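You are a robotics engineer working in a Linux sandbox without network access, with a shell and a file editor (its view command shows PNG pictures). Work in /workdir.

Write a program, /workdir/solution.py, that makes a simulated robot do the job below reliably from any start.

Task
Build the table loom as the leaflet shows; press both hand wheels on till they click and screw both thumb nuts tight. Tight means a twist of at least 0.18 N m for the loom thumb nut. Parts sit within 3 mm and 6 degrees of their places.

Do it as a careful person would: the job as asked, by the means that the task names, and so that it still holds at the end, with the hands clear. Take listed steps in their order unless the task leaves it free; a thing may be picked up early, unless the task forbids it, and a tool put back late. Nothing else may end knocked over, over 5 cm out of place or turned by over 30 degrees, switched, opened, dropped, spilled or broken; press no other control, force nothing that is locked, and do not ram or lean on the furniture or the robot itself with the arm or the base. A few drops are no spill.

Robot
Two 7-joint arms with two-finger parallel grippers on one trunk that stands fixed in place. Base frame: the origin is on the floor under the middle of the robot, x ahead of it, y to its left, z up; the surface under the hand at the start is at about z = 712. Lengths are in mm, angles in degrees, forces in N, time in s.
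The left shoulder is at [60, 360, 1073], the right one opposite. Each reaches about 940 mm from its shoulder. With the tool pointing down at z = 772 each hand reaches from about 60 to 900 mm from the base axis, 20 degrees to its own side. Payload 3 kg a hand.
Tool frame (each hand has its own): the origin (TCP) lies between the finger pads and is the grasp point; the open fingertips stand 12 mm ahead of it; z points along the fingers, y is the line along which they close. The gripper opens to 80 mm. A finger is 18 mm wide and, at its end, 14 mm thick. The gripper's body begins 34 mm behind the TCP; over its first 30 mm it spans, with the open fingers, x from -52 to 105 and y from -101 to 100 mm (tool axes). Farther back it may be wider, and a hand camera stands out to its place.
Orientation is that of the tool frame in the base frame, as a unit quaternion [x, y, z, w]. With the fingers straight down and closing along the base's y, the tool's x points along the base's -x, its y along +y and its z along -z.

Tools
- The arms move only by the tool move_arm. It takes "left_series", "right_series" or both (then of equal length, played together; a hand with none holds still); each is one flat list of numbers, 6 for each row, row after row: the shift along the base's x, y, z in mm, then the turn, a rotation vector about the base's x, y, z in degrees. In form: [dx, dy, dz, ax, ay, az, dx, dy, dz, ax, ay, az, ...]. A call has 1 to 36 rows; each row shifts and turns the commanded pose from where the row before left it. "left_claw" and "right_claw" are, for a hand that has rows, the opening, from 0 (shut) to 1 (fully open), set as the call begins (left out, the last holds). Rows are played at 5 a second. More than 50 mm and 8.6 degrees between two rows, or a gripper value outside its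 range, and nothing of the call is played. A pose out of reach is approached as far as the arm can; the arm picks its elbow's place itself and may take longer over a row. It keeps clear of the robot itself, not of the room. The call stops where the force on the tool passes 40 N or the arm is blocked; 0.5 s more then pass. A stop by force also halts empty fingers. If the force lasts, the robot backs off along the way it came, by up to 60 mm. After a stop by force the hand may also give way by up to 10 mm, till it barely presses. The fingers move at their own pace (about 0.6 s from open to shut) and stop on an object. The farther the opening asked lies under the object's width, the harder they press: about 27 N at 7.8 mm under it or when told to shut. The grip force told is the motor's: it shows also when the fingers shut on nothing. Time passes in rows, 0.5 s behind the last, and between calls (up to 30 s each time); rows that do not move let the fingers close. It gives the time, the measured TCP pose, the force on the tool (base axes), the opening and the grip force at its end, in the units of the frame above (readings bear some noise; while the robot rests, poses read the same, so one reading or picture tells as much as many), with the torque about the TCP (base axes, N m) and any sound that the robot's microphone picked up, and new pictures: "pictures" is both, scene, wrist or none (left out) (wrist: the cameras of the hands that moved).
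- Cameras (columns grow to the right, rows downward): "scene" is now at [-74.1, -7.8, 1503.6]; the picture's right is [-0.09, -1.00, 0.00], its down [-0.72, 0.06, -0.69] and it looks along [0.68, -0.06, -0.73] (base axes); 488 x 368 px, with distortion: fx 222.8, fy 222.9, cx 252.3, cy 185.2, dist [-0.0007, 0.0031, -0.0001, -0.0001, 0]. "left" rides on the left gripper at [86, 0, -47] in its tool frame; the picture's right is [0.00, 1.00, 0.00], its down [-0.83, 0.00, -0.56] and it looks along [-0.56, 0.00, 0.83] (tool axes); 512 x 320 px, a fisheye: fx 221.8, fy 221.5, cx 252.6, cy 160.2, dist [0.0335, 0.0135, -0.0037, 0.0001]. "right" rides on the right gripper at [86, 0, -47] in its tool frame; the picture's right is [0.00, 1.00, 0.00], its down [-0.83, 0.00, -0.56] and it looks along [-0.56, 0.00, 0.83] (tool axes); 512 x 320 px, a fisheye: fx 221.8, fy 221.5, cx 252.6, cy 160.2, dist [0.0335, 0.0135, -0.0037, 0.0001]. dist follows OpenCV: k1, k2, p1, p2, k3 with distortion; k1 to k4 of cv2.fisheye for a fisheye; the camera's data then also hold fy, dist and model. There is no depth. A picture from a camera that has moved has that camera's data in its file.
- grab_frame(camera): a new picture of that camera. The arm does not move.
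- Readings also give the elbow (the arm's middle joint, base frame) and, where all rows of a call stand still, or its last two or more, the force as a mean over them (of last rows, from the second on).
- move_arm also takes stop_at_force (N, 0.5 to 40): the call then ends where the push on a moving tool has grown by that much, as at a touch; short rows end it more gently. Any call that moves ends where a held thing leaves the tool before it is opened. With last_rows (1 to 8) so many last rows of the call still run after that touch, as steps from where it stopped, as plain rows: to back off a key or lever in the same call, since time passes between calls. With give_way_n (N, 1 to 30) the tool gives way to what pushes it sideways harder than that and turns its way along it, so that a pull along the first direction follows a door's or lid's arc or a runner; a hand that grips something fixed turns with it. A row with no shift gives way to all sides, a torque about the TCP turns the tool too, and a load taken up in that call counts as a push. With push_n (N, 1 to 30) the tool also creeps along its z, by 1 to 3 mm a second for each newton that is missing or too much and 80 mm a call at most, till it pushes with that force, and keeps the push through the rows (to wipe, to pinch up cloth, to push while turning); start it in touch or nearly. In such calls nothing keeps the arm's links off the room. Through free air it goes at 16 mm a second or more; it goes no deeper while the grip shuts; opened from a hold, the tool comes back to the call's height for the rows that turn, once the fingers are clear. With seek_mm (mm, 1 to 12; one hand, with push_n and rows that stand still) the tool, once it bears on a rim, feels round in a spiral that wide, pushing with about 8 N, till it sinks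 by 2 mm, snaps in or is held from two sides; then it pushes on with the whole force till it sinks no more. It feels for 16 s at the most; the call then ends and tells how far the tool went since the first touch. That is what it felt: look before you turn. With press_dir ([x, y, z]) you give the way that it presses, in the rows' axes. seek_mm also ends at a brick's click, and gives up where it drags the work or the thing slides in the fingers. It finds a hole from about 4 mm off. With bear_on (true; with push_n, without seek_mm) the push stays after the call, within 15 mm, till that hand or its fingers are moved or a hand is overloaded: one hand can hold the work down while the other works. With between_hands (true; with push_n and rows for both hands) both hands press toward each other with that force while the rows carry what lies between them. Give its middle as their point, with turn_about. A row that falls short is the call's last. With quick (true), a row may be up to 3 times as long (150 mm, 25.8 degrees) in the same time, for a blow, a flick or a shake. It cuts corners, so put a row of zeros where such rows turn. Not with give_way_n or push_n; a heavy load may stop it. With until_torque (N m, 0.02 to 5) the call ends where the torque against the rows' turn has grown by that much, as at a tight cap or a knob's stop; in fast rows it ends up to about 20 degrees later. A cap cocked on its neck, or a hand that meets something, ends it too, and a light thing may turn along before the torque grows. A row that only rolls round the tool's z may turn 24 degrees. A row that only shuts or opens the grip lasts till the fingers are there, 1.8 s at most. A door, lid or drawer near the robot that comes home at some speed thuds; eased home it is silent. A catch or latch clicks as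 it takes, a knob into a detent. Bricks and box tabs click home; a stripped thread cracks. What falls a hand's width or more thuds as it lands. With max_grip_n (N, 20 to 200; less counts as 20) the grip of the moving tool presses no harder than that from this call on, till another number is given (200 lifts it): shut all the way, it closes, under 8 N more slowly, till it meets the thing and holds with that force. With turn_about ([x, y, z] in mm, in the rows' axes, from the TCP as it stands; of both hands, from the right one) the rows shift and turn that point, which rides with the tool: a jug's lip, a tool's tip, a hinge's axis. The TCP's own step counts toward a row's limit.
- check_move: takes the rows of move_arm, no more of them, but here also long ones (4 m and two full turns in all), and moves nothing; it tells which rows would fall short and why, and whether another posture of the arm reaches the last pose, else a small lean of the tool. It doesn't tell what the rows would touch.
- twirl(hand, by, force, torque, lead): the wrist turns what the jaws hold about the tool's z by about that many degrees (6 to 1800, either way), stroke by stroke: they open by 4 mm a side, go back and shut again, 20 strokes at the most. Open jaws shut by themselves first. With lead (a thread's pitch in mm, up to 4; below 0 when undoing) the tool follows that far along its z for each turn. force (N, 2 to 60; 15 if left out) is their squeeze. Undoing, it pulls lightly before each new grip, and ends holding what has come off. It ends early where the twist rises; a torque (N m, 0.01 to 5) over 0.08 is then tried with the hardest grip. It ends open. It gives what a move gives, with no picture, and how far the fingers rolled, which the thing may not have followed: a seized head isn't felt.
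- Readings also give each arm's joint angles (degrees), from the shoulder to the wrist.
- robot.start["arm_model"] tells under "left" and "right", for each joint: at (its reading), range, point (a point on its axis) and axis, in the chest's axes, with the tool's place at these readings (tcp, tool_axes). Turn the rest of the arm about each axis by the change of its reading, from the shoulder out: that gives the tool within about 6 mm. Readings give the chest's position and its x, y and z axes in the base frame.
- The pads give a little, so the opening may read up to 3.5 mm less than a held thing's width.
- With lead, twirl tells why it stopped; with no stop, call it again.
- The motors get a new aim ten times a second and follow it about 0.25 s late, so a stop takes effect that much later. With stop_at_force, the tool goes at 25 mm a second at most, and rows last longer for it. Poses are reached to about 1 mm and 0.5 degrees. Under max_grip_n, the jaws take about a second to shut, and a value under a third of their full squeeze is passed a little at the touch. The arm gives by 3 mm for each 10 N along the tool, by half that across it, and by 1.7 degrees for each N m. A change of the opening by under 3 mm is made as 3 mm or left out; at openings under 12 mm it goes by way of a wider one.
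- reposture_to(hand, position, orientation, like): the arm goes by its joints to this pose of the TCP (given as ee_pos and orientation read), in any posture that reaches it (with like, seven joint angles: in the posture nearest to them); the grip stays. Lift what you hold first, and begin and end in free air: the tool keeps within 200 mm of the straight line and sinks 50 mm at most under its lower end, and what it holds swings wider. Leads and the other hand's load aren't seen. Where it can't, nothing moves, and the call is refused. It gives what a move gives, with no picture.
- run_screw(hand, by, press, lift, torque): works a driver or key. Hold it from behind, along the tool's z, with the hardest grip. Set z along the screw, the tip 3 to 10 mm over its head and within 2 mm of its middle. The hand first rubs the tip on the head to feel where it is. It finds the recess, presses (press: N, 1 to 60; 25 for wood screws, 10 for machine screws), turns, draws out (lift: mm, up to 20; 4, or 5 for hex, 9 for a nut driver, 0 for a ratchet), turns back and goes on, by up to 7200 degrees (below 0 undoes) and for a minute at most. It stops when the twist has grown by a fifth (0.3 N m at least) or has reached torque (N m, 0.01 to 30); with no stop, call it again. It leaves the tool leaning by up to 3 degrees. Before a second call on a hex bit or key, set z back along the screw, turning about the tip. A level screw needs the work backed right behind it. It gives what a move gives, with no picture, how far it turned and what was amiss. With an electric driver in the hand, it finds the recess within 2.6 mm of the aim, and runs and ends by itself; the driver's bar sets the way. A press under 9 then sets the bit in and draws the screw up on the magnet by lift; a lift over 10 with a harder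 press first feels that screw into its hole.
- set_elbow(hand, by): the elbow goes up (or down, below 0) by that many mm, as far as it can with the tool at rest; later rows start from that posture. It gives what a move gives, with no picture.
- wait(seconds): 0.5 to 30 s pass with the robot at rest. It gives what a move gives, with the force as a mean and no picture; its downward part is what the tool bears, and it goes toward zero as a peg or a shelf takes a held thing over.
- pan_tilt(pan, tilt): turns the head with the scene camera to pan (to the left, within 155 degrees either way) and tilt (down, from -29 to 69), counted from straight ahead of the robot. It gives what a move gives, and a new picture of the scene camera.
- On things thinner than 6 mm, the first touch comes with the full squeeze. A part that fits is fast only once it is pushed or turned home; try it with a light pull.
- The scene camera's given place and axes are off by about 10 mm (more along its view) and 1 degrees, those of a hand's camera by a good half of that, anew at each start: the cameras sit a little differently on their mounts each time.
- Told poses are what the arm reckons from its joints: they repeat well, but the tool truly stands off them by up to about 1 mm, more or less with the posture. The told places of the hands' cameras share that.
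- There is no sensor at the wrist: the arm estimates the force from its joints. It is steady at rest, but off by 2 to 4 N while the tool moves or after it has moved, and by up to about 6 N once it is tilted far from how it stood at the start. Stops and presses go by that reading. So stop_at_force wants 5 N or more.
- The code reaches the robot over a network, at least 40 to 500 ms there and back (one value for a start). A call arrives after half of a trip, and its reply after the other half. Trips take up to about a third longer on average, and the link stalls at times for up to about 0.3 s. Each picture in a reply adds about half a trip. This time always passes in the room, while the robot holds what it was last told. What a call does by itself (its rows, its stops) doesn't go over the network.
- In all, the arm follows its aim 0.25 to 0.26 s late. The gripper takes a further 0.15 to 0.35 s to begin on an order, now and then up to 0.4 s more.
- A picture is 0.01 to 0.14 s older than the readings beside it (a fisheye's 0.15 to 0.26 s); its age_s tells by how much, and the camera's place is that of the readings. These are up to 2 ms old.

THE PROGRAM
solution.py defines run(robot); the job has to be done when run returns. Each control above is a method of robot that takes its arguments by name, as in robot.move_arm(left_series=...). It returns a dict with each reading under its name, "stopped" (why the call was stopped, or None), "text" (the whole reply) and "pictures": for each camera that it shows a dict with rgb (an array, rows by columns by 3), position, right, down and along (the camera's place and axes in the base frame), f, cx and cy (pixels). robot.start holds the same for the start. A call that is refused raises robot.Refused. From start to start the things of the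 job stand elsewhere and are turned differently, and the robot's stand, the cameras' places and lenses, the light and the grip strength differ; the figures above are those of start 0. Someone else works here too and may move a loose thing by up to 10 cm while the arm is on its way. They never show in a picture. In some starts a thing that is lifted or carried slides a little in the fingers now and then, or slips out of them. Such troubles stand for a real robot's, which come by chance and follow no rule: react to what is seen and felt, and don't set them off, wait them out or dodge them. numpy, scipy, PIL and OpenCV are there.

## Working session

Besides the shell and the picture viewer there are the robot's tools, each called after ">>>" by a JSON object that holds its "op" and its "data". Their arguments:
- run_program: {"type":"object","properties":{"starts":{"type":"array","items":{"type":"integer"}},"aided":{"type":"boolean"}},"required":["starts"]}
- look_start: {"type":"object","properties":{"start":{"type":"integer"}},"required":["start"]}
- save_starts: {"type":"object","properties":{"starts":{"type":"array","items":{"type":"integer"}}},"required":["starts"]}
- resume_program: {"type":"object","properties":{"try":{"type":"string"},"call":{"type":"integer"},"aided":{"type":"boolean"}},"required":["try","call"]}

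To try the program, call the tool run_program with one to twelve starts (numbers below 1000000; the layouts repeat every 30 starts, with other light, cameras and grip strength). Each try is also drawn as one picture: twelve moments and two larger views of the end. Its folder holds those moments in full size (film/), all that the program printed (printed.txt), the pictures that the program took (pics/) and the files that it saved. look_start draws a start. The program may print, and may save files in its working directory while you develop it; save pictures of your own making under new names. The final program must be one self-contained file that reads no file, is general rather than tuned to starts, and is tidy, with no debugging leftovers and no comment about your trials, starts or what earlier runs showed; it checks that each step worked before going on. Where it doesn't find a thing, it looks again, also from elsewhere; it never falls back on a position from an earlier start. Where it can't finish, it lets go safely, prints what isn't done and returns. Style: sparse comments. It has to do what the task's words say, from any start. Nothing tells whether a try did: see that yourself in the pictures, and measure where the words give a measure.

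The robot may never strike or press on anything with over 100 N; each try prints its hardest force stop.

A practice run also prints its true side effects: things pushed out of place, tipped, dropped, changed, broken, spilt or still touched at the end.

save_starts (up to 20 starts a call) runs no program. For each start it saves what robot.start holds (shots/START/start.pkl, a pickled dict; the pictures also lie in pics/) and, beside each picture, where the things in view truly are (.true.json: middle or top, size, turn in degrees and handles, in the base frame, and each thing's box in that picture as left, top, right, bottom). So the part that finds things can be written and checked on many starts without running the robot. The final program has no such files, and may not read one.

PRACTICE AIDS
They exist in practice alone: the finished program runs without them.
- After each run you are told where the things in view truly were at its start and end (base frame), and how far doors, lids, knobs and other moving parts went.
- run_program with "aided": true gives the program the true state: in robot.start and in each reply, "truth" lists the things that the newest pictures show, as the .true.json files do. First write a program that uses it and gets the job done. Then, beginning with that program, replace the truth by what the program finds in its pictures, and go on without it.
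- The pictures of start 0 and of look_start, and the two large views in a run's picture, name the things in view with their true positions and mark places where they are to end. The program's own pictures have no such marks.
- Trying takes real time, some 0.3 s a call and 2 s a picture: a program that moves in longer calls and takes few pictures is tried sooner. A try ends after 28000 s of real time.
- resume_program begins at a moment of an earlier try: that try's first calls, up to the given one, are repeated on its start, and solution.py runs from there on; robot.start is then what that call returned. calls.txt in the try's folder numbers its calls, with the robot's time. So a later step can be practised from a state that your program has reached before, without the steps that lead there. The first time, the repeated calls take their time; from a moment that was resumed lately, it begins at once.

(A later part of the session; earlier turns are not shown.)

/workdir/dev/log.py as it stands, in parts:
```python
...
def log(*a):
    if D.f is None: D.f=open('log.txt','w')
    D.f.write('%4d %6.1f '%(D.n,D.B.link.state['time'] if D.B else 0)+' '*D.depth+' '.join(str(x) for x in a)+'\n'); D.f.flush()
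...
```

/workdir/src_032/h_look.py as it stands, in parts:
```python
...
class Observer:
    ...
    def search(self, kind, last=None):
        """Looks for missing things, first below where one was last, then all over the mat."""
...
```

View /workdir/tmp/a.png

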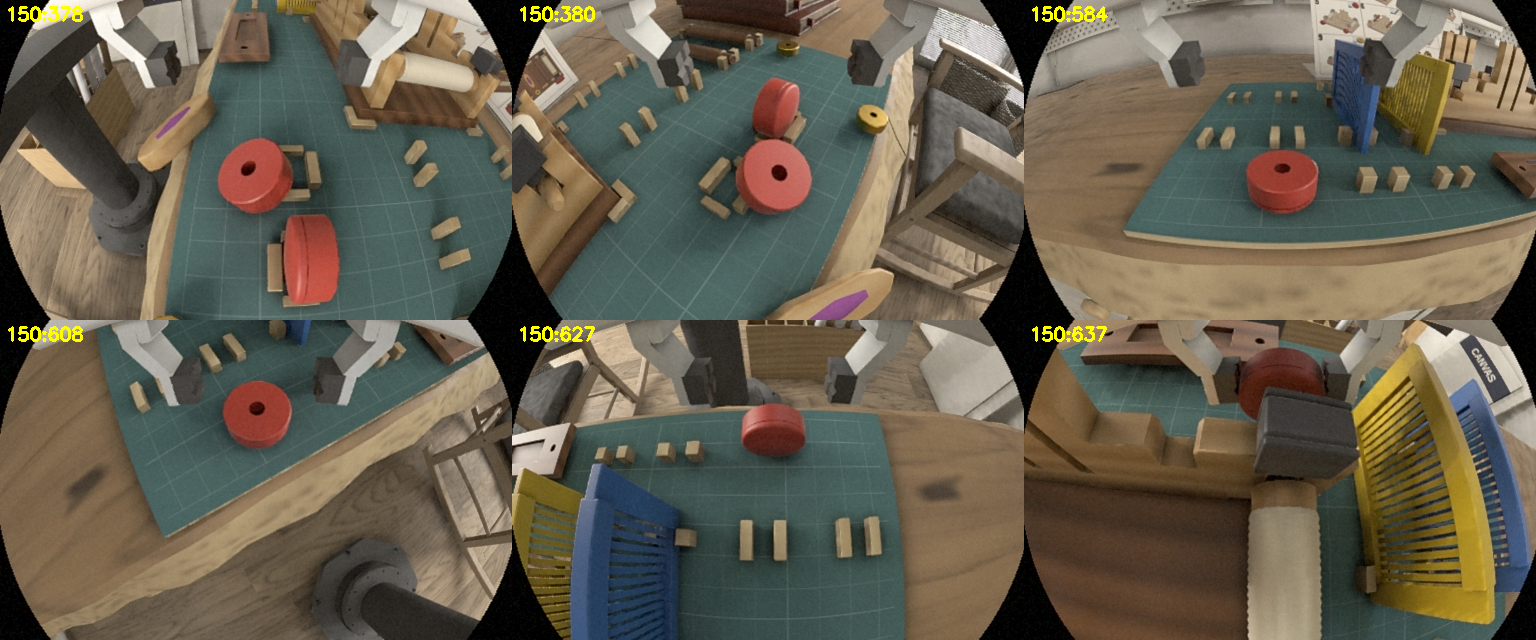

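```bash
cd /workdir && cat src/e_fit.py src/f_find.py
```

```text
# ---------------------------------------------------------------- fitting shapes to pictures

def fingers(pose, width):
    return [Thing("finger", pose @ turn(Z, a) @ shift(0, width / 2, 0), FINGER) for a in (0, 180)]


class Edges:
    """The points on the edges of some things that show in a view."""

    def __init__(self, view, things, others, most=900):
        rows = []
        for k, thing in enumerate(things):
            s = thing.shape
            sight = unit(apply(inv(thing.pose), view.eye) - s.point)
            a, b = (sight * s.n1).sum(1), (sight * s.n2).sum(1)
            i = np.nonzero((a * b < 0) | (s.sharp & (np.minimum(a, b) > 0.12)))[0]
            R = thing.pose[:3, :3].T
            rows.append(np.c_[apply(thing.pose, s.point[i]), s.tangent[i] @ R * s.pitch, (s.n1 + s.n2)[i] @ R,
                              (a * b)[i] < 0, np.full(len(i), k)])
        rows = np.vstack(rows)
        pixel = view.project(rows[:, :3])
        length = norm(view.project(rows[:, :3] + rows[:, 3:6]) - pixel) * view.frames(pixel)
        spacing = max(2.0, length.sum() / most)
        rows = rows[np.diff(np.cumsum(np.r_[0, length]) // spacing) > 0]
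        for group, grow in ((things, -0.15), (others, -0.15), (view.fingers, 1.5)):
            for thing in group:
                rows = rows[~thing.hides(view.eye, rows[:, :3], grow)]
        self.view, self.kinds, self.owner = view, [t.kind for t in things], rows[:, 10].astype(int)
        self.point = rows[:, :3]
        sight = unit(self.point - view.eye)
        out = unit(np.cross(sight, rows[:, 3:6]))
        out *= np.sign((out * rows[:, 6:9]).sum(1))[:, None]
        self.rim = rows[:, 9] > 0
        for k, thing in enumerate(things):
            i = self.rim & (self.owner == k)
            self.rim[i] = ~thing.hides(view.eye, (self.point + out + 2 * thing.shape.radius * sight)[i], 0)
        self.pixel = view.project(self.point)
        slopes = np.stack([view.project(self.point + 0.1 * e) - self.pixel for e in np.eye(3)], 2) * 10
        self.along = unit((slopes @ rows[:, 3:6, None])[..., 0])
        across = self.along[:, ::-1] * (1, -1)
        self.across = across * np.where((across * (slopes @ out[..., None])[..., 0]).sum(1) < 0, -1, 1)[:, None]
        self.rate = (self.across[:, None] @ slopes)[:, 0]

    def jacobian(self, frame):
        """How far each point goes outward in the picture for a small move in the given frame."""
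        rate = self.rate @ frame[:3, :3]
        return np.c_[rate, np.radians(np.cross(apply(inv(frame), self.point), rate))]

    def profiles(self, offsets, exact=False):
        """At each offset outward of each point: how strong an edge is there, and how much the own colour ends."""
        if not len(self.point):
            return np.zeros((2, 0, len(offsets)))
        pace = offsets[1] - offsets[0]
        pixels = self.pixel[:, None] + offsets[:, None] * self.across[:, None]
        colours = sum(sample(self.view.image, pixels + t * self.along[:, None], cv2.INTER_CUBIC) for t in (-1.1, 0, 1.1))
        shades = np.maximum(colours / 3, 0) + 18
        # Logarithms treat light and shade alike, but shift an edge toward its darker side.
        shades = shades ** 1.6 / (1.5 * (shades ** 1.6).mean(1, keepdims=True)) if exact else np.log(shades)
        strength = norm(gaussian_filter1d(shades, 0.7 / pace, axis=1, order=1, mode="nearest")) / pace
        own = np.zeros(strength.shape)
        for k in np.unique(self.owner):
            mask = self.view.mask(*COLOURS.get(self.kinds[k], ("wood",)))
            own[self.owner == k] = sample(mask, pixels[self.owner == k])
        ends = -gaussian_filter1d(own, 1.8 / pace, axis=1, order=1, mode="nearest") * 2.5 * 1.8 / pace
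        return strength, ends * self.rim[:, None]


DICE = np.random.default_rng(0).standard_normal((1500, 6))
DICE[0] = 0
FAINT, SWELL, WEIGHT = 0.09, 0.4, 0.5


def rough_move(edges, frame, spread, tries):
    """The move within the spread that lays the edges best onto the pictures, and its score."""
    J = np.vstack([e.jacobian(frame) for e in edges]) * spread
    reach = int(np.clip(2.5 * np.percentile(norm(J), 90) + 4, 6, 40))
    strength, ends = np.concatenate([e.profiles(np.arange(-reach, reach + 1.0)) for e in edges], 1)
    merit = gaussian_filter1d(strength ** 2 / (strength ** 2 + FAINT ** 2), 0.7, axis=1) * 0.5 + ends
    merit[:, [0, -1]] = 0
    best, rows = np.zeros(6), np.arange(len(J))[:, None]
    for scale, count in ((1.1, tries), (0.45, tries // 3), (0.2, tries // 4), (0.08, tries // 4)):
        moves = best + scale * DICE[:count] * (np.array(spread) > 0)
        score = merit[rows, np.clip(J @ moves.T + reach + 0.5, 0, 2 * reach).astype(int)].mean(0)
        score -= 0.003 * (moves ** 2).sum(1)
        best = moves[score.argmax()]
    return best * spread, score.max()


class Fit:
    """Moves things as one body, by about `spread` in the axes of `frame`, so that their edges match the views."""

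    def __init__(self, views, things, others, frame, spread, tries=400, rounds=(3.0, 2.0, 1.5)):
        spread = np.array(spread, float)
        self.step, self.support, self.count, self.information = np.zeros(6), 0.0, 0, np.zeros((6, 6))
        self.frame, self.score = frame, 0.0
        middles = np.array([t.middle for t in things])
        girth = max(t.shape.radius for t in things) + 2 * spread[:3].max()
        screens = [[t for t in others if t.hides(view.eye, middles, girth).any()] for view in views]
        for reach in (None,) * (tries > 0) + rounds:
            moved = [t.at(self.move @ t.pose) for t in things]
            edges = [Edges(view, moved, screen) for view, screen in zip(views, screens)]
            self.count = sum(len(e.point) for e in edges)
            if self.count < 12:
                self.support = self.score = 0.0
                return
            if reach is None:
                self.step, self.score = rough_move(edges, frame, spread, tries)
            else:
                self.refine(edges, spread, reach)

    @property
    def move(self):
        return self.frame @ small(self.step) @ inv(self.frame)

    def refine(self, edges, spread, reach):
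        offsets = np.arange(-7, 7.1, 0.5)
        J = np.vstack([e.jacobian(self.frame @ shift(self.step[:3])) for e in edges])
        strength, ends = np.concatenate([e.profiles(offsets, True) for e in edges], 1)
        a, b, c = strength[:, :-2], strength[:, 1:-1], strength[:, 2:]
        place = offsets[1:-1] + 0.25 * (c - a) / np.maximum(2 * b - a - c, 1e-9)
        merit = (b > a) * (b >= c) * b ** 2 / (b ** 2 + FAINT ** 2) * np.maximum(0.5 + ends[:, 1:-1], 0.1)
        # A seventh unknown lets all outlines swell a little, so that blur is not taken for nearness.
        J = np.c_[J, np.concatenate([e.rim for e in edges])]
        prior, change = 1 / np.r_[spread ** 2 + 1e-8, SWELL ** 2], np.zeros(7)
        for width in np.linspace(reach / 2, reach / 3, 4):
            miss = np.clip(place - (J @ change)[:, None], -9, 9)
            pull = WEIGHT * merit * np.exp(-0.5 * (miss / width) ** 2)
            information = (J.T * pull.sum(1)) @ J
            change += np.linalg.solve(information + np.diag(prior),
                                      J.T @ (pull * miss).sum(1) - prior * (np.r_[self.step, 0] + change))
        self.step, self.information = self.step + change[:6], information[:6, :6] / WEIGHT
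        self.support = float((merit * np.exp(-0.5 * (miss / 0.8) ** 2)).max(1).mean())


def calibrate(views, things, kit):
    """The camera's offset on its mount and the kit's frame, from views of things that lie in that frame."""
    offset = np.eye(4)
    slack = np.diag(np.square([0.5, 0.5, 0.5, 0.1, 0.1, 0.1]))
    for spread, tries in (((11, 11, 8, 0.6, 0.6, 1.2), 1500), ((3, 3, 3, 0.4, 0.4, 0.4), 400), ((2, 2, 2, 1, 1, 1), 0)):
        seen = []
        for view in views:
            view.pose = view.told @ offset
            fit = Fit([view], [t.at(kit @ t.pose) for t in things], [], shift(view.eye), spread, tries)
            doubt = np.linalg.inv(fit.information + 1e-4 * np.eye(6)) * 4 + slack
            seen.append((view.told, inv(kit) @ inv(fit.move) @ view.pose, np.linalg.cholesky(np.linalg.inv(doubt)).T,
                         fit.support))

        def misses(v):
            return np.concatenate([weight @ step(told @ offset @ small(v[:6]), kit @ small(v[6:]) @ camera)
                                   for told, camera, weight, _ in seen]
                                  + [rotvec(kit @ small(v[6:]))[:2] / 0.1, v / 15])

        found = least_squares(misses, np.zeros(12), loss="soft_l1").x
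        found = least_squares(misses, found, loss="cauchy", f_scale=2).x
        offset, kit = offset @ small(found[:6]), kit @ small(found[6:])
    for view in views:
        view.pose = view.told @ offset
    return offset, kit, np.median([s[3] for s in seen])

# ---------------------------------------------------------------- finding loose things

# How each kind of small thing may lie: its own direction that points up, and the yaws that tell it apart.
HALF, FULL = range(0, 180, 20), range(0, 360, 20)
RESTS = {
    "key": [(Z, HALF), (X, FULL), (Y, FULL), (unit(X + Z), FULL), (-Z, HALF)],
    "nut": [(Z, [0]), (-Z, [0]), (unit(X + 1.7 * Z), range(0, 360, 45)), (X, HALF)],
    "shuttle": [(Z, HALF), (unit(Y + 2.5 * Z), FULL), (Y, FULL), (-Z, HALF)],
    "wheel": [(Z, FULL), (X, [0]), (-X, [0])],
}
# The colours that give each kind away, how high they lie and how wide their patch is.
SIGNS = {"key": (("dark",), 14, 7), "nut": (("brass", "yellow"), 9, 7), "shuttle": (("purple",), 16, 4),
         "wheel": (("red",), 15, 9)}


def upright(up):
    return turn(X, 180) if up @ Z < -0.999 else swing(up, Z)


def ground(points):
    """The height of the table, the mat or the base under points in the kit's frame."""
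    x, y = points[..., 0], np.abs(points[..., 1])
    on_mat = (x > MAT_X[0]) & (x < MAT_X[1]) & (y < MAT_Y[1])
    return np.where((np.abs(x) < 75) & (y < 125), 0, np.where(on_mat, MAT_Z, TABLE_Z))


def votes(views, points, colours, things):
    """For each point of a lattice the share of the views that show one of the colours there."""
    yes, total = 0, 0.3
    for view in views:
        pixels, seen = view.sees(points, things)
        weight = seen * (250 / norm(points - view.eye)) ** 2
        yes, total = yes + weight * sample(view.mask(*colours), pixels), total + weight
    return (yes / total).astype(np.float32)


def spots(kind, views, kit, things):
    """Where things of this kind may lie, the likeliest place first."""
    colours, height, size = SIGNS[kind]
    cell = 2.5
    points = lattice(np.arange(-232, 230, cell), np.arange(-520, 520, cell), 0)
    points[..., 2] = cv2.blur(ground(points), (7, 7)) + height
    points = apply(kit, points)
    share = votes(views, points, colours, things) ** 2
    blob = cv2.GaussianBlur(share, (0, 0), size / cell) - 0.7 * cv2.GaussianBlur(share, (0, 0), 3 * size / cell)
    peaks = np.argwhere((blob == cv2.dilate(blob, np.ones((15, 15)))) & (blob > 0.04))
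    return sorted(((blob[i, j], points[i, j]) for i, j in peaks), key=lambda p: -p[0])


def track(views, thing, others, spread, tries=400, frame=None):
    """The thing as the views show it near its present pose, and a mark for the match (about 0 to 2)."""
    fit = Fit(views, [thing], others, shift(thing.middle) if frame is None else frame, spread, tries)
    thing, mark = thing.at(fit.move @ thing.pose), fit.support + fit.score
    for view in views if thing.kind == "shuttle" else []:
        face = np.sign(thing.pose[:3, 2] @ (view.eye - thing.middle))
        yarn = sample(view.mask("purple"), view.project(apply(thing.pose, 8 * face * Z))[None, None]).item()
        mark += (0.4 * face * yarn - 0.3) / len(views)
    return thing, mark


def settled(thing, kit):
    """The thing laid flat on the ground, if it nearly lies so."""
    ups = [s * up for up, _ in RESTS[thing.kind] if np.abs(up).max() == 1 for s in (1, -1)]
    up = thing.pose[:3, :3] @ min(ups, key=lambda up: angle(up, thing.pose[2, :3]))
    pose = shift(thing.middle) @ swing(up, Z) @ shift(-thing.middle) @ thing.pose
    corners = apply(inv(kit) @ pose, thing.shape.corners)
    lifts = np.unique(ground(corners)) - corners[:, 2].min()
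    lift = lifts[np.abs(lifts).argmin()]
    return thing.at(shift(lift * Z) @ pose) if angle(up, Z) < 12 and abs(lift) < 4 else None


def misfit(thing, kit, resting=False):
    """What a pose loses of its mark for reaching into the ground, or for hovering when it should rest there."""
    corners = apply(inv(kit) @ thing.pose, thing.shape.corners)
    depth = (np.min([ground(corners + 3 * way) for way in (X, -X, Y, -Y)], 0) - corners[:, 2]).max()
    return 0.15 * np.clip((abs(depth) if resting else depth) - 1.2, 0, 3)


def alike(a, b):
    """Whether two poses of a thing fill much the same space."""
    p, q = (apply(t.pose, t.shape.corners) for t in (a, b))
    return norm(p[:, None] - q).min(1).max() < 0.25 * a.shape.radius


def identify(kind, spot, views, kit, others):
    """Marks and likely poses for a thing of this kind near a spot, the best first."""
    shape, floor = SHAPES[kind], apply(kit, Z * ground(apply(inv(kit), spot)))[2]
    guesses, found = [], []
    for up, yaws in RESTS[kind]:
        row = []
        for yaw in yaws:
            pose = turn(Z, yaw) @ upright(up) @ shift(-shape.point.mean(0))
            thing = Thing(kind, shift(*spot[:2], floor - apply(pose, shape.corners)[:, 2].min()) @ pose)
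            fit = Fit(views, [thing], others, shift(thing.middle), (3, 3, 2, 3, 3, 6), 300, ())
            row.append((fit.score, thing.at(fit.move @ thing.pose)))
        guesses += sorted(row, key=lambda g: -g[0])[:3]
    for _, thing in sorted(guesses, key=lambda g: -g[0])[:9]:
        thing, mark = track(views, thing, others, (1.5, 1.5, 1.5, 6, 6, 5))
        found.append((mark - 0.15 - misfit(thing, kit), thing))
        if thing := settled(thing, kit):
            thing, mark = track(views, thing, others, (1, 1, 0.6, 0.1, 0.1, 3))
            found.append((mark - misfit(thing, kit, True), thing))
    return sorted(found, key=lambda f: -f[0])


def footprints(kind, views, kit, things):
    """Rough poses for a large part that lies flat, from the patch of its colour."""
    shape, colours, cell, found = SHAPES[kind], COLOURS.get(kind, ("wood",)), 3.0, []
    points = lattice(np.arange(-232, 230, cell), np.arange(-520, 520, cell), MAT_Z + 15)
    own, green = (votes(views, apply(kit, points), c, things) for c in (colours, ("green",)))
    evidence = own * (ground(points) == MAT_Z if "wood" in colours else 1) - green
    for up, yaw in itertools.product({"beam": [Z], "rod": [Z], "bar": [Z, -Z]}.get(kind, [Y]), range(0, 360, 10)):
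        pose, patch = turn(Z, yaw) @ upright(up) @ shift(-shape.middle), np.zeros((101, 101), np.float32)
        for piece in shape.pieces:
            cv2.fillConvexPoly(patch, cv2.convexHull((apply(pose, piece)[:, 1::-1] / cell + 50.5).astype(np.int32)), 1)
        score = cv2.filter2D(evidence, -1, 2 * patch - cv2.dilate(patch, np.ones((5, 5))))
        place = points[np.unravel_index(score.argmax(), score.shape)]
        found.append((score.max(), Thing(kind, kit @ shift(place - 4 * Z) @ pose)))
    return [thing for _, thing in sorted(found, key=lambda f: -f[0])[:8]]


def home_in(views, thing, others):
    """The mark and the pose of a large part whose place is only roughly known."""
    for spread in (8, 4, 1.5):
        thing, mark = track(views, thing, others, np.full(6, spread), 1500)
    return mark, thing


def bystanders(views, kit, things):
    """Blocks that stand for the leaflet, which leans back, and for books or the like beside the mat."""
    cell, found = 2.5, []
    floor = lattice(np.arange(-200, 400, cell), np.arange(-680, 680, cell), TABLE_Z + 4)
    off_mat = ground(floor) == TABLE_Z
    for colours, lean in ((("white", "cream", "dark"), 28), (("maroon", "red", "blue"), 0)):
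        share = cv2.blur(votes(views, apply(kit, floor), colours, things), (3, 3))
        patch = cv2.morphologyEx(((share > 0.45) & off_mat).astype(np.uint8), cv2.MORPH_CLOSE, np.ones((5, 5)))
        for outline in cv2.findContours(patch, cv2.RETR_EXTERNAL, cv2.CHAIN_APPROX_NONE)[0]:
            if cv2.contourArea(outline) * cell ** 2 < 5000:
                continue
            rim = floor[outline[:, 0, 1], outline[:, 0, 0]]
            away = heading(rim.mean(0) - np.clip(rim.mean(0), (MAT_X[0], MAT_Y[0], 0), (MAT_X[1], MAT_Y[1], 0)))
            lines = []
            for yaw in np.arange(away - 35, away + 35, 0.5):
                x = apply(turn(Z, -yaw), rim)[:, 0]
                lines += [((np.abs(x - d) < 2.5).sum(), yaw, d) for d in x.min() + np.arange(0, 50, 1.0)]
            _, yaw, distance = max(lines)
            frame = turn(Z, yaw) @ shift(distance + cell, 0, TABLE_Z)
            x, y, _ = apply(inv(frame), rim).T
            ends = y[np.abs(x) < 12].min() - 3, y[np.abs(x) < 12].max() + 3
            frame = kit @ frame @ turn(Y, lean)
            wall = lattice(np.arange(56, 300, 2.0), np.linspace(*ends, 20)[4:-4], 130)[..., ::-1]
            height = 330
            for view in [] if lean else views:
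                pixels, seen = view.sees(apply(frame, wall), things)
                clear = (seen & (sample(view.mask(*colours), pixels) < 0.3)).mean(1) > 0.8
                height = wall[clear, 0, 2].min(initial=height)
            found.append(Thing("bystander", frame, Shape([box((0 if lean else -10, 200), ends, (0, height))], 50)))
    return found
```

```bash
cd /workdir && cat src/h_look.py
```

```text
# ---------------------------------------------------------------- getting about and looking

TABLE_HEIGHT = 712.0
# What the left hand looks at for an overview, and from where: x, y, yaw, tilt, distance. The right one mirrors it.
OVERVIEW = [(-60, 340, 0, 12, 250), (-60, 230, -75, 52, 265), (-70, 270, 60, 45, 265), (50, 190, 10, 25, 245),
            (-100, 90, 0, 10, 225), (70, 40, -20, 50, 270), (20, 20, -90, 28, 225), (-130, 110, -150, 30, 245)]
SEEN, GLIMPSED = 0.7, 0.38
ROOM = 14.0
STUD_HOLD = 120.0


def raised(T, z):
    return shift(0, 0, max(z - T[2, 3], 0)) @ T


class Observer:
    """Moves the hands through free air and keeps the scene true to what their cameras see."""

    def __init__(self, robot):
        self.link = Link(robot)
        self.arms = [Arm(self.link, name) for name in ("left", "right")]
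        self.scene = Scene(np.eye(4), self.arms)
        self.askew = False

    def room(self, arm, poses, opening):
        obstacles = self.scene.obstacles()
        gaps = [clearance(HAND, poses, obstacles, width) for width in (opening, arm.width)]
        if arm.load:
            gaps.append(clearance(arm.load.shape.boxes, poses @ inv(arm.hold), obstacles))
        return np.min(gaps)

    def glide(self, arm, *goals, **options):
        goal = goals[-1]
        if norm(step(arm.aim, goal)) < 0.4 and options.get("opening") is None:
            return
        for way in (goals, [goal]):
            stopped = arm.go(*way, **options)
            self.check_load(arm)
            if not stopped and not arm.misses(goal):
                # Each move lands a little off, so the aim is only trimmed toward the reading.
                arm.aim = stepped(goal, 0.2 * step(goal, arm.pose))
                return
            arm.aim = arm.pose
            if stopped:
                break
        self.scene.failures.append((arm, goal))
        arm.cramped = True
        raise Trouble(f"the {arm.name} hand did not get through: {stopped or 'out of reach'}")

    def unwind(self, arm):
        """Takes an arm that has wound itself up back to its plain posture."""
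        here, home = arm.chain.solve([arm.pose, arm.home])[0]
        limit, arm.cramped = 35 if arm.cramped else np.inf if arm.load else 110, False
        if np.abs(arm.reading("joint angles") - here).max() > limit:
            above = raised(arm.aim, arm.home[2, 3])
            for goal in above, shift(step(above, arm.home)[:3] / 2) @ above:
                arm.go(goal, pace=25)
                self.check_load(arm)
            self.link.call("reposture_to", hand=arm.name, position=arm.home[:3, 3].tolist(), like=home.tolist(),
                           orientation=Rotation.from_matrix(arm.home[:3, :3]).as_quat().tolist())
            arm.aim = arm.pose
            self.check_load(arm)

    def check_load(self, arm):
        thing = arm.load
        if thing and (arm.width < 2.5 or "left the" in (self.link.state["stopped"] or "")):
            thing.pose, arm.load, self.askew = arm.pose @ inv(arm.hold), None, True
            self.lose(thing)
        if thing and arm.width < 0.6 * arm.gripped:
            if thing.kind == "side" and arm.width < 8:
                arm.hold = arm.first_hold = shift(0, 0, STUD_HOLD - arm.hold[2, 3]) @ arm.hold
            arm.gripped, arm.slid = arm.width, True
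            raise Trouble(f"the {thing.kind} has nearly slipped out")

    def lose(self, thing):
        self.scene.parts.remove(thing)
        self.scene.lost.append(thing)
        for seat in self.scene.seats:
            if seat.part is thing:
                seat.part, seat.done = None, False
        raise Trouble(f"lost the {thing.kind}")

    def crossing(self, arm, start, end):
        """Poses from start to end; the lean is taken off on the way if the wrist would come near to straight."""
        q, margin = arm.chain.solve(arm.line(start, end))
        plain = len(q) < 3 or margin.min() > 1.5 and q[:, 5].min() > 8
        return [start, end] if plain else [start, arm.chain.eased(start), arm.chain.eased(end), end]

    def make_way(self, arm):
        """Sends the other arm home; if its way is blocked, this one goes first."""
        for other in [a for a in self.arms if a is not arm and a.misses(a.home)]:
            if not attempt(self.travel, other, other.home, None, False):
                self.travel(arm, arm.home, alone=False)
                self.travel(other, other.home, alone=False)

    def travel(self, arm, goal, opening=None, alone=True):
        """Goes up as far as needed, across and down; with `alone`, the other arm gets out of the way first."""
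        if alone:
            self.make_way(arm)
        alone = not any(other.misses(other.home) for other in self.arms if other is not arm)
        if alone or arm.cramped:
            self.unwind(arm)
        for z in np.arange(min(arm.aim[2, 3], goal[2, 3]), self.scene.kit[2, 3] + 420, 15):
            way = [raised(arm.aim, z), raised(goal, z)]
            way = self.crossing(arm, *way) if alone else way
            poses = way[:1] + [T for A, B in zip(way, way[1:]) for T in arm.line(A, B, 12)]
            if self.room(arm, poses, arm.width if opening is None else opening) >= ROOM:
                break
        self.glide(arm, way[0], pace=25)
        try:
            self.glide(arm, *way[1:], opening=opening, rest=1)
        except Trouble:
            self.scene.failures += [(arm, goal)] * arm.cramped
            raise
        self.glide(arm, goal, pace=20, rest=1)

    def look(self, arm, near):
        """A picture, by which the kit's frame is also trimmed around a point."""
        view, scene = arm.snap(), self.scene
        loom = [scene.base] + [s.part for s in scene.seats if s.done and s.kind in ("side", "bar")]
        x, y, _ = np.abs(apply(inv(scene.kit), near))
        for fixed in [loom] * int(x < 100 and y < 130) + [loom + [scene.mat] + scene.holders]:
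            others = [t for t in scene.screens() if t not in fixed]
            others += [arm.load.at(arm.pose @ inv(arm.hold))] if arm.load else []
            fit = Fit([view], fixed, others, shift(near), (1.5, 1.5, 0.7, 0, 0, 0.3))
            if fit.support > 0.25 and fit.count > 150:
                scene.move_kit(fit.move)
                break
        return view

    def look_at(self, thing, taken, distances):
        for arm, pose in self.scene.viewpoints(thing, taken, distances)[:1]:
            self.travel(arm, pose, 80)
            return self.look(arm, thing.middle)
        raise Trouble(f"no view of the {thing.kind}")

    def overview(self, arm):
        views, obstacles = [], self.scene.obstacles()
        for x, y, yaw, tilt, distance in OVERVIEW:
            wish = self.scene.kit @ facing((x, arm.side * y, 0), arm.side * yaw, tilt, distance)
            back = unit((arm.chain.point[0] - wish[:3, 3]) * (1, 1, 0))
            poses = np.array([shift(d * back + h * Z) @ wish for h in range(0, 101, 20) for d in range(0, 200, 20)])
            for pose in poses[(arm.chain.solve(poses)[1] > 5) & (clearance(HAND, poses, obstacles, 80) > ROOM)][:1]:
                self.travel(arm, pose, 80)
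                views.append(arm.snap())
        return views

    def find_kit(self):
        views = [View(picture) for picture in self.link.state["pictures"].values()]
        for pan in (0, -40, 40, None):
            kit, score = find_mat(views, TABLE_HEIGHT)
            if score > 0.3:
                return kit
            if pan is not None:
                views.append(View(self.link.call("pan_tilt", pan=pan, tilt=45)["pictures"]["scene"]))
        raise Trouble("the mat with the loom's parts is not in sight")

    def survey(self):
        scene, views = self.scene, []
        scene.move_kit(self.find_kit() @ inv(scene.kit))
        for arm in self.arms:
            own = self.overview(arm)
            arm.cast = colour_cast(own)
            for view in own:
                view.cast = arm.cast
            things = [t.at(inv(scene.kit) @ t.pose) for t in [scene.mat, scene.base] + scene.standing()]
            arm.offset, kit, support = calibrate(own, things, scene.kit)
            scene.move_kit(kit @ inv(scene.kit))
            if support < 0.2:
                raise Trouble("the loom's parts can't be made out")
            views += own
        scene.room[0].pose = scene.kit
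        scene.room[1:] = bystanders(views, scene.kit, scene.standing())
        for thing in scene.parts:
            seen, mark = track(self.nearest(views, thing.middle, thing), thing, scene.screens(thing), (1.5, .7, .4, .5, .5, .7))
            thing.pose, thing.origin, thing.sure = seen.pose, seen.pose, mark > SEEN
        for kind in LOOSE:
            self.discover(kind, views)

    def nearest(self, views, point, but=None):
        clear = [v for v in views if v.sees(point[None, None], self.scene.screens(but))[1].all()]
        return sorted(clear or views, key=lambda v: norm(v.eye - point))[:3]

    def missing(self, kind):
        return sum(s.kind == kind for s in self.scene.seats) - sum(t.kind == kind for t in self.scene.parts)

    def discover(self, kind, views, guesses=(), witnesses=1):
        """Adds the missing things of a kind that the views show."""
        scene = self.scene
        if kind in RESTS:
            places = [(spot, self.nearest(views, spot)) for _, spot in spots(kind, views, scene.kit, scene.standing())]
            places = [place for place in places if len(place[1]) >= witnesses][:self.missing(kind) + 3]
            found = [identify(kind, *place, scene.kit, scene.screens())[0] for place in places]
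        else:
            found = [home_in(self.nearest(views, t.middle), t, scene.screens())
                     for t in [*guesses, *footprints(kind, views, scene.kit, scene.screens())]]
        for mark, thing in sorted(found, key=lambda f: -f[0]):
            known = any(t.kind == kind and norm(t.middle - thing.middle) < 15 for t in scene.parts)
            if mark > (SEEN if kind in RESTS else 0.9) and self.missing(kind) and not known:
                thing.sure = False
                scene.parts.append(thing)

    def search(self, kind, last=None):
        """Looks for missing things, first below where one was last, then all over the mat."""
        views, missing, guesses = [], self.missing(kind), []
        if last:
            corners = apply(inv(self.scene.kit) @ last.pose, last.shape.corners)
            foot = np.r_[corners[:, :2].mean(0), corners[:, 2].min() - 4]
            fall = np.clip(foot, (MAT_X[0], MAT_Y[0], MAT_Z), (MAT_X[1] + 40, MAT_Y[1], MAT_Z)) - foot
            guesses = [last.at(shift(self.scene.kit[:3, :3] @ fall) @ last.pose), last.at(last.origin)]
            changes = [shift(x, 0, 0) for x in (-15, 15)] + [turn(X, a) for a in (-50, -25, 25, 50) if kind in TALL]
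            guesses += [t.at(t.pose @ T) for t in guesses for T in changes]
        for k in range(4 if last else 0):
            views.append(self.look_at(guesses[0], views, (230, 280)))
            if k:
                self.discover(kind, views[-3:], guesses, 2)
                if self.missing(kind) < missing:
                    return
        self.discover(kind, [view for arm in self.arms for view in self.overview(arm)], guesses)
        if self.missing(kind) == missing:
            raise Trouble(f"a {kind} can't be found")

    def inspect(self, thing):
        """Looks from several sides until it is clear how the thing lies."""
        scene, views = self.scene, []
        for k in range(4):
            views.append(self.look_at(thing, views, thing.shape.radius + np.array([100, 130, 170])))
            mark, best = track(views, thing, scene.screens(thing), (1.5, 1.5, 1, 3, 3, 3))[::-1]
            found = [(mark - 0.1 - misfit(best, scene.kit), best)]
            if k and thing.kind in RESTS:
                found += identify(thing.kind, thing.middle, views, scene.kit, scene.screens(thing))
            mark, best = max(found, key=lambda f: f[0])
            rival = max([m for m, t in found if not alike(t, best)], default=0)
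            if k and mark > SEEN:
                thing.pose = best.pose
                if mark > rival + 0.12 or k == 3:
                    thing.sure = True
                    return
            elif k:
                break
        self.lose(thing)
```

```bash
cd /workdir && cat > dev/t34.py <<'E'
import glob,re,collections,sys
st=collections.defaultdict(lambda:[0,0,0]); per=collections.Counter()
for f in sorted(glob.glob('runs/0[23]*_start*/log.txt')):
    if int(f[5:8])<20 or int(f[5:8]) in (28,29,30,31): continue
    cur=None; kind=None; ev=[]
    for l in open(f):
        m=re.search(r' carry ([a-z ]+)\[',l)
        if m: kind=m[1]; cur=None
        m=re.search(r'plan -> .* w(\d+) .*hold\[(\S+) (\S+) (\S+)\]',l)
        if m: cur=(kind,int(m[1]),round(float(m[4]))) if kind in('wheel','rod','beam','bar','shuttle') else (kind,int(m[1]),0); st[cur][0]+=1
        if cur and ('left the tool' in l or 'nearly' in l or 'TROUBLE lost' in l): st[cur][1]+=1; ev.append(kind); cur=None
        m=re.search(r'gauge .* marks .*\[(\S+) (\S+) (\S+) ',l)
        if cur and 'MOVED' in l: st[cur][2]+=1; ev.append('~'+kind)
    if ev: print(f[5:-8],*ev)
for k in sorted(st): print(k,st[k])
E
python3 dev/t34.py
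```

```text
020_start12 key
020_start14 key bar
021_start33 ~key ~key ~shuttle ~shuttle
021_start39 key key
021_start40 ~side ~side ~side ~side ~side ~side ~side ~key ~key ~key
021_start41 side
021_start46 ~wheel
023_start46 ~rod
023_start60 ~side ~side ~side
024_start62 ~side ~side ~side side
024_start64 ~key ~key shuttle
024_start66 key nut
024_start67 side
024_start69 nut
024_start71 ~key ~rod ~rod ~rod ~rod ~rod ~rod ~rod ~rod ~rod ~rod ~rod ~rod ~rod
024_start74 ~rod ~rod ~rod ~rod ~rod ~rod ~rod ~rod ~rod ~rod ~rod ~rod ~rod ~rod nut ~nut
024_start75 side
024_start90 ~key
026_start62 NoneTraceback (most recent call last):
  File "/workdir/dev/t34.py", line 13, in <module>
    if cur and 'MOVED' in l: st[cur][2]+=1; ev.append('~'+kind)
                                                      ~~~^~~~~
TypeError: can only concatenate str (not "NoneType") to str
```

```bash
cd /workdir && sed -i 's/in (28,29,30,31)/in (22,25,26,28,29,30,31)/' dev/t34.py && python3 dev/t34.py | tail -n +18
```

```text
024_start90 ~key
027_start120 ~bar ~bar ~bar ~bar ~bar ~bar ~bar ~bar ~bar
027_start123 ~key ~key ~key ~key nut
027_start124 ~key ~key
027_start127 key key rod ~yellow heddle ~yellow heddle ~yellow heddle
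027_start130 key ~key ~key ~key ~key ~key
027_start131 key key ~key ~blue heddle ~blue heddle ~blue heddle
027_start132 key beam ~key
027_start134 beam wheel wheel ~key ~key ~key ~key ~key ~key ~key
027_start138 ~side ~side
032_start150 key wheel wheel wheel wheel wheel wheel
032_start153 ~key ~key ~shuttle ~key ~key
032_start154 ~key ~key shuttle
032_start157 key ~key ~key ~key rod ~bar nut
032_start160 ~key ~key ~blue heddle ~blue heddle
032_start169 key rod
032_start172 ~yellow heddle ~yellow heddle
032_start173 key
032_start174 ~key ~keyTraceback (most recent call last):
  File "/workdir/dev/t34.py", line 15, in <module>
    for k in sorted(st): print(k,st[k])
             ~~~~~~^^^^
TypeError: '<' not supported between instances of 'NoneType' and 'str'
```

```bash
cd /workdir && sed -i 's/sorted(st)/sorted(st,key=str)/' dev/t34.py && python3 dev/t34.py | grep '^('; grep -h "left the tool" runs/02[47]_*/log.txt runs/032_*/log.txt | cut -c1-150 | sed 's/the commanded.*//'
```

```text
('bar', 52, 3) [44, 1, 10]
('bar', 52, 9) [1, 0, 0]
('beam', 25, 3) [2, 0, 0]
('beam', 25, 6) [102, 2, 0]
('blue heddle', 9, 0) [42, 0, 5]
('key', 18, 0) [253, 10, 13]
('key', 26, 0) [95, 5, 29]
('key', 9, 0) [6, 0, 0]
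('nut', 24, 0) [83, 5, 1]
('rod', 15, 9) [85, 3, 28]
('shuttle', 22, 12) [39, 2, 2]
('shuttle', 22, 9) [4, 0, 1]
('side', 12, 0) [116, 4, 15]
('wheel', 39, -4) [1, 0, 0]
('wheel', 39, 0) [6, 3, 0]
('wheel', 39, 1) [1, 0, 0]
('wheel', 39, 4) [1, 0, 0]
('wheel', 39, 5) [47, 0, 1]
('wheel', 39, 8) [50, 5, 0]
('yellow heddle', 9, 0) [43, 0, 5]
(None, 9, 0) [2, 0, 0]
1068 1572.0   . move_arm r [630.7 -377.5 899.7] F [-0.9 1.5 0.2] T 0.26 w 0.0 heard: thud | stopped in row 14 (right hand): the held thing left the to
 196  426.1   . move_arm r [622.3 -198.7 841.9] F [2.3 0.0 0.4] T -0.08 w 0.0 heard: thud | stopped in row 3 (right hand): the held thing left the too
 492 1015.6  . move_arm r [529.2 -280.2 760.5] F [1.4 -0.2 0.0] T -0.33 w 0.0 stopped in row 5 (right hand): the held thing left the tool; the command
 768 1208.4   . move_arm r [637.4 -313.7 817.2] F [-0.6 -1.4 -0.5] T 0.15 w 0.0 stopped in row 5 (right hand): the held thing left the tool; the comma
 538  816.2   . move_arm r [514.9 -319.1 821.5] F [-0.8 2.8 2.0] T 0.02 w 0.0 stopped in row 3 (right hand): the held thing left the tool; the command
 709 1408.5  . move_arm r [654.5 -115.3 863.1] F [-12.1 -10.3 19.5] T 0.05 w 0.0 stopped in row 12 (right hand): the held thing left the tool; the com
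1032 1916.0   . move_arm r [652.4 -93.7 867.4] F [-0.5 1.3 -1.6] T -0.08 w 0.0 stopped in row 1 (right hand): the held thing left the tool; the comman
 215  378.6  . move_arm r [545.7 -210.1 766.8] F [0.1 -0.1 0.2] T -0.07 w 0.0 stopped in row 5 (right hand): the held thing left the tool; the command
 243  424.7   . move_arm r [545.7 -210.5 841.6] F [0.4 -0.7 0.0] T -0.16 w 0.0 stopped in row 3 (right hand): the held thing left the tool; the comman
 514  868.8   . move_arm r [736.7 -453.5 763.3] F [-0.4 0.7 -0.5] T -0.17 w 0.0 stopped in row 1 (right hand): the held thing left the tool; the comma
 149  304.7    . move_arm l [539.4 177.6 781.3] F [-0.3 -0.9 0.2] T -0.04 w 0.0 stopped in row 16 (left hand): the held thing left the tool; the comma
  64  187.4    . move_arm r [547.5 -422.2 812.7] F [0.7 0.8 0.5] T 0.22 w 0.0 stopped in row 13 (right hand): the held thing left the tool; the comman
 165  415.5  . move_arm l [634.6 131.3 770.3] F [0.1 1.3 -1.9] T -0.03 w 0.0 stopped in row 5 (left hand): the held thing left the tool; 
  46  115.7    . move_arm r [559.6 -419.5 773.9] F [0.3 -1.1 2.3] T 0.04 w 0.0 stopped in row 3 (right hand): the held thing left the tool; the comman
 132  307.6   . move_arm r [735.7 -344.5 793.0] F [-0.2 0.7 0.4] T 0.17 w 0.0 stopped in row 2 (right hand): the held thing left the tool; the command
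 137  254.0   . move_arm r [735.4 -345.0 792.7] F [-1.0 -0.9 -0.1] T -0.1 w 0.0 stopped in row 2 (right hand): the held thing left the tool; the comma
 267  450.2   . move_arm r [582.3 -283.3 848.3] F [1.0 -0.6 0.1] T -0.24 w 0.0 stopped in row 3 (right hand): the held thing left the tool; the comman
 298  498.3    . move_arm r [545.2 -419.2 794.4] F [-0.3 0.3 0.8] T -0.26 w 0.0 stopped in row 9 (right hand): the held thing left the tool; the comma
 279  568.3    . move_arm r [580.2 -427.8 837.3] F [4.8 2.0 1.9] T 0.24 w 0.0 stopped in row 3 (right hand): the held thing left the tool; the command
 359  725.8   . move_arm r [578.0 -283.3 831.1] F [2.7 2.7 0.5] T 0.01 w 29.2 stopped in row 3 (right hand): the held thing left the tool; the command
 407  807.0   . move_arm r [543.6 181.6 773.7] F [1.8 -1.0 2.0] T 0.09 w 0.0 stopped in row 1 (right hand): the held thing left the tool; the commande
 434  852.1  . move_arm r [536.3 186.7 769.3] F [1.6 0.4 2.1] T -0.05 w 0.0 stopped in row 5 (right hand): the held thing left the tool; 
 464  902.8   . move_arm l [564.0 140.5 861.6] F [0.0 -1.2 0.5] T -0.17 w 25.8 heard: thud | stopped in row 6 (left hand): the held thing left the too
 516 1001.0    . move_arm r [537.0 180.8 790.7] F [0.9 0.6 1.0] T -0.04 w 0.0 stopped in row 8 (right hand): the held thing left the tool; the command
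 563 1081.6    . move_arm r [547.3 179.1 789.3] F [0.9 2.8 0.8] T 0.04 w 0.0 stopped in row 2 (right hand): the held thing left the tool; the commande
 643 1261.7   . move_arm r [602.1 -436.1 899.8] F [-0.1 -1.0 -1.2] T -0.13 w 0.0 heard: thud | stopped in row 9 (right hand): the held thing left the 
 448  755.9   . move_arm r [735.5 -455.0 825.8] F [1.2 0.0 0.1] T 0.09 w 0.0 stopped in row 3 (right hand): the held thing left the tool; the commande
 654 1152.4   . move_arm r [605.8 -225.7 852.1] F [1.4 -0.5 -2.1] T 0.08 w 0.0 stopped in row 7 (right hand): the held thing left the tool; the comman
 257  501.0   . move_arm r [585.9 -411.1 793.6] F [2.5 1.2 0.3] T -0.12 w 0.0 stopped in row 2 (right hand): the held thing left the tool; the command
 426  783.7   . move_arm r [726.7 -255.1 895.7] F [0.2 -0.1 0.8] T 0.16 w 0.0 heard: thud | stopped in row 4 (right hand): the held thing left the too
```

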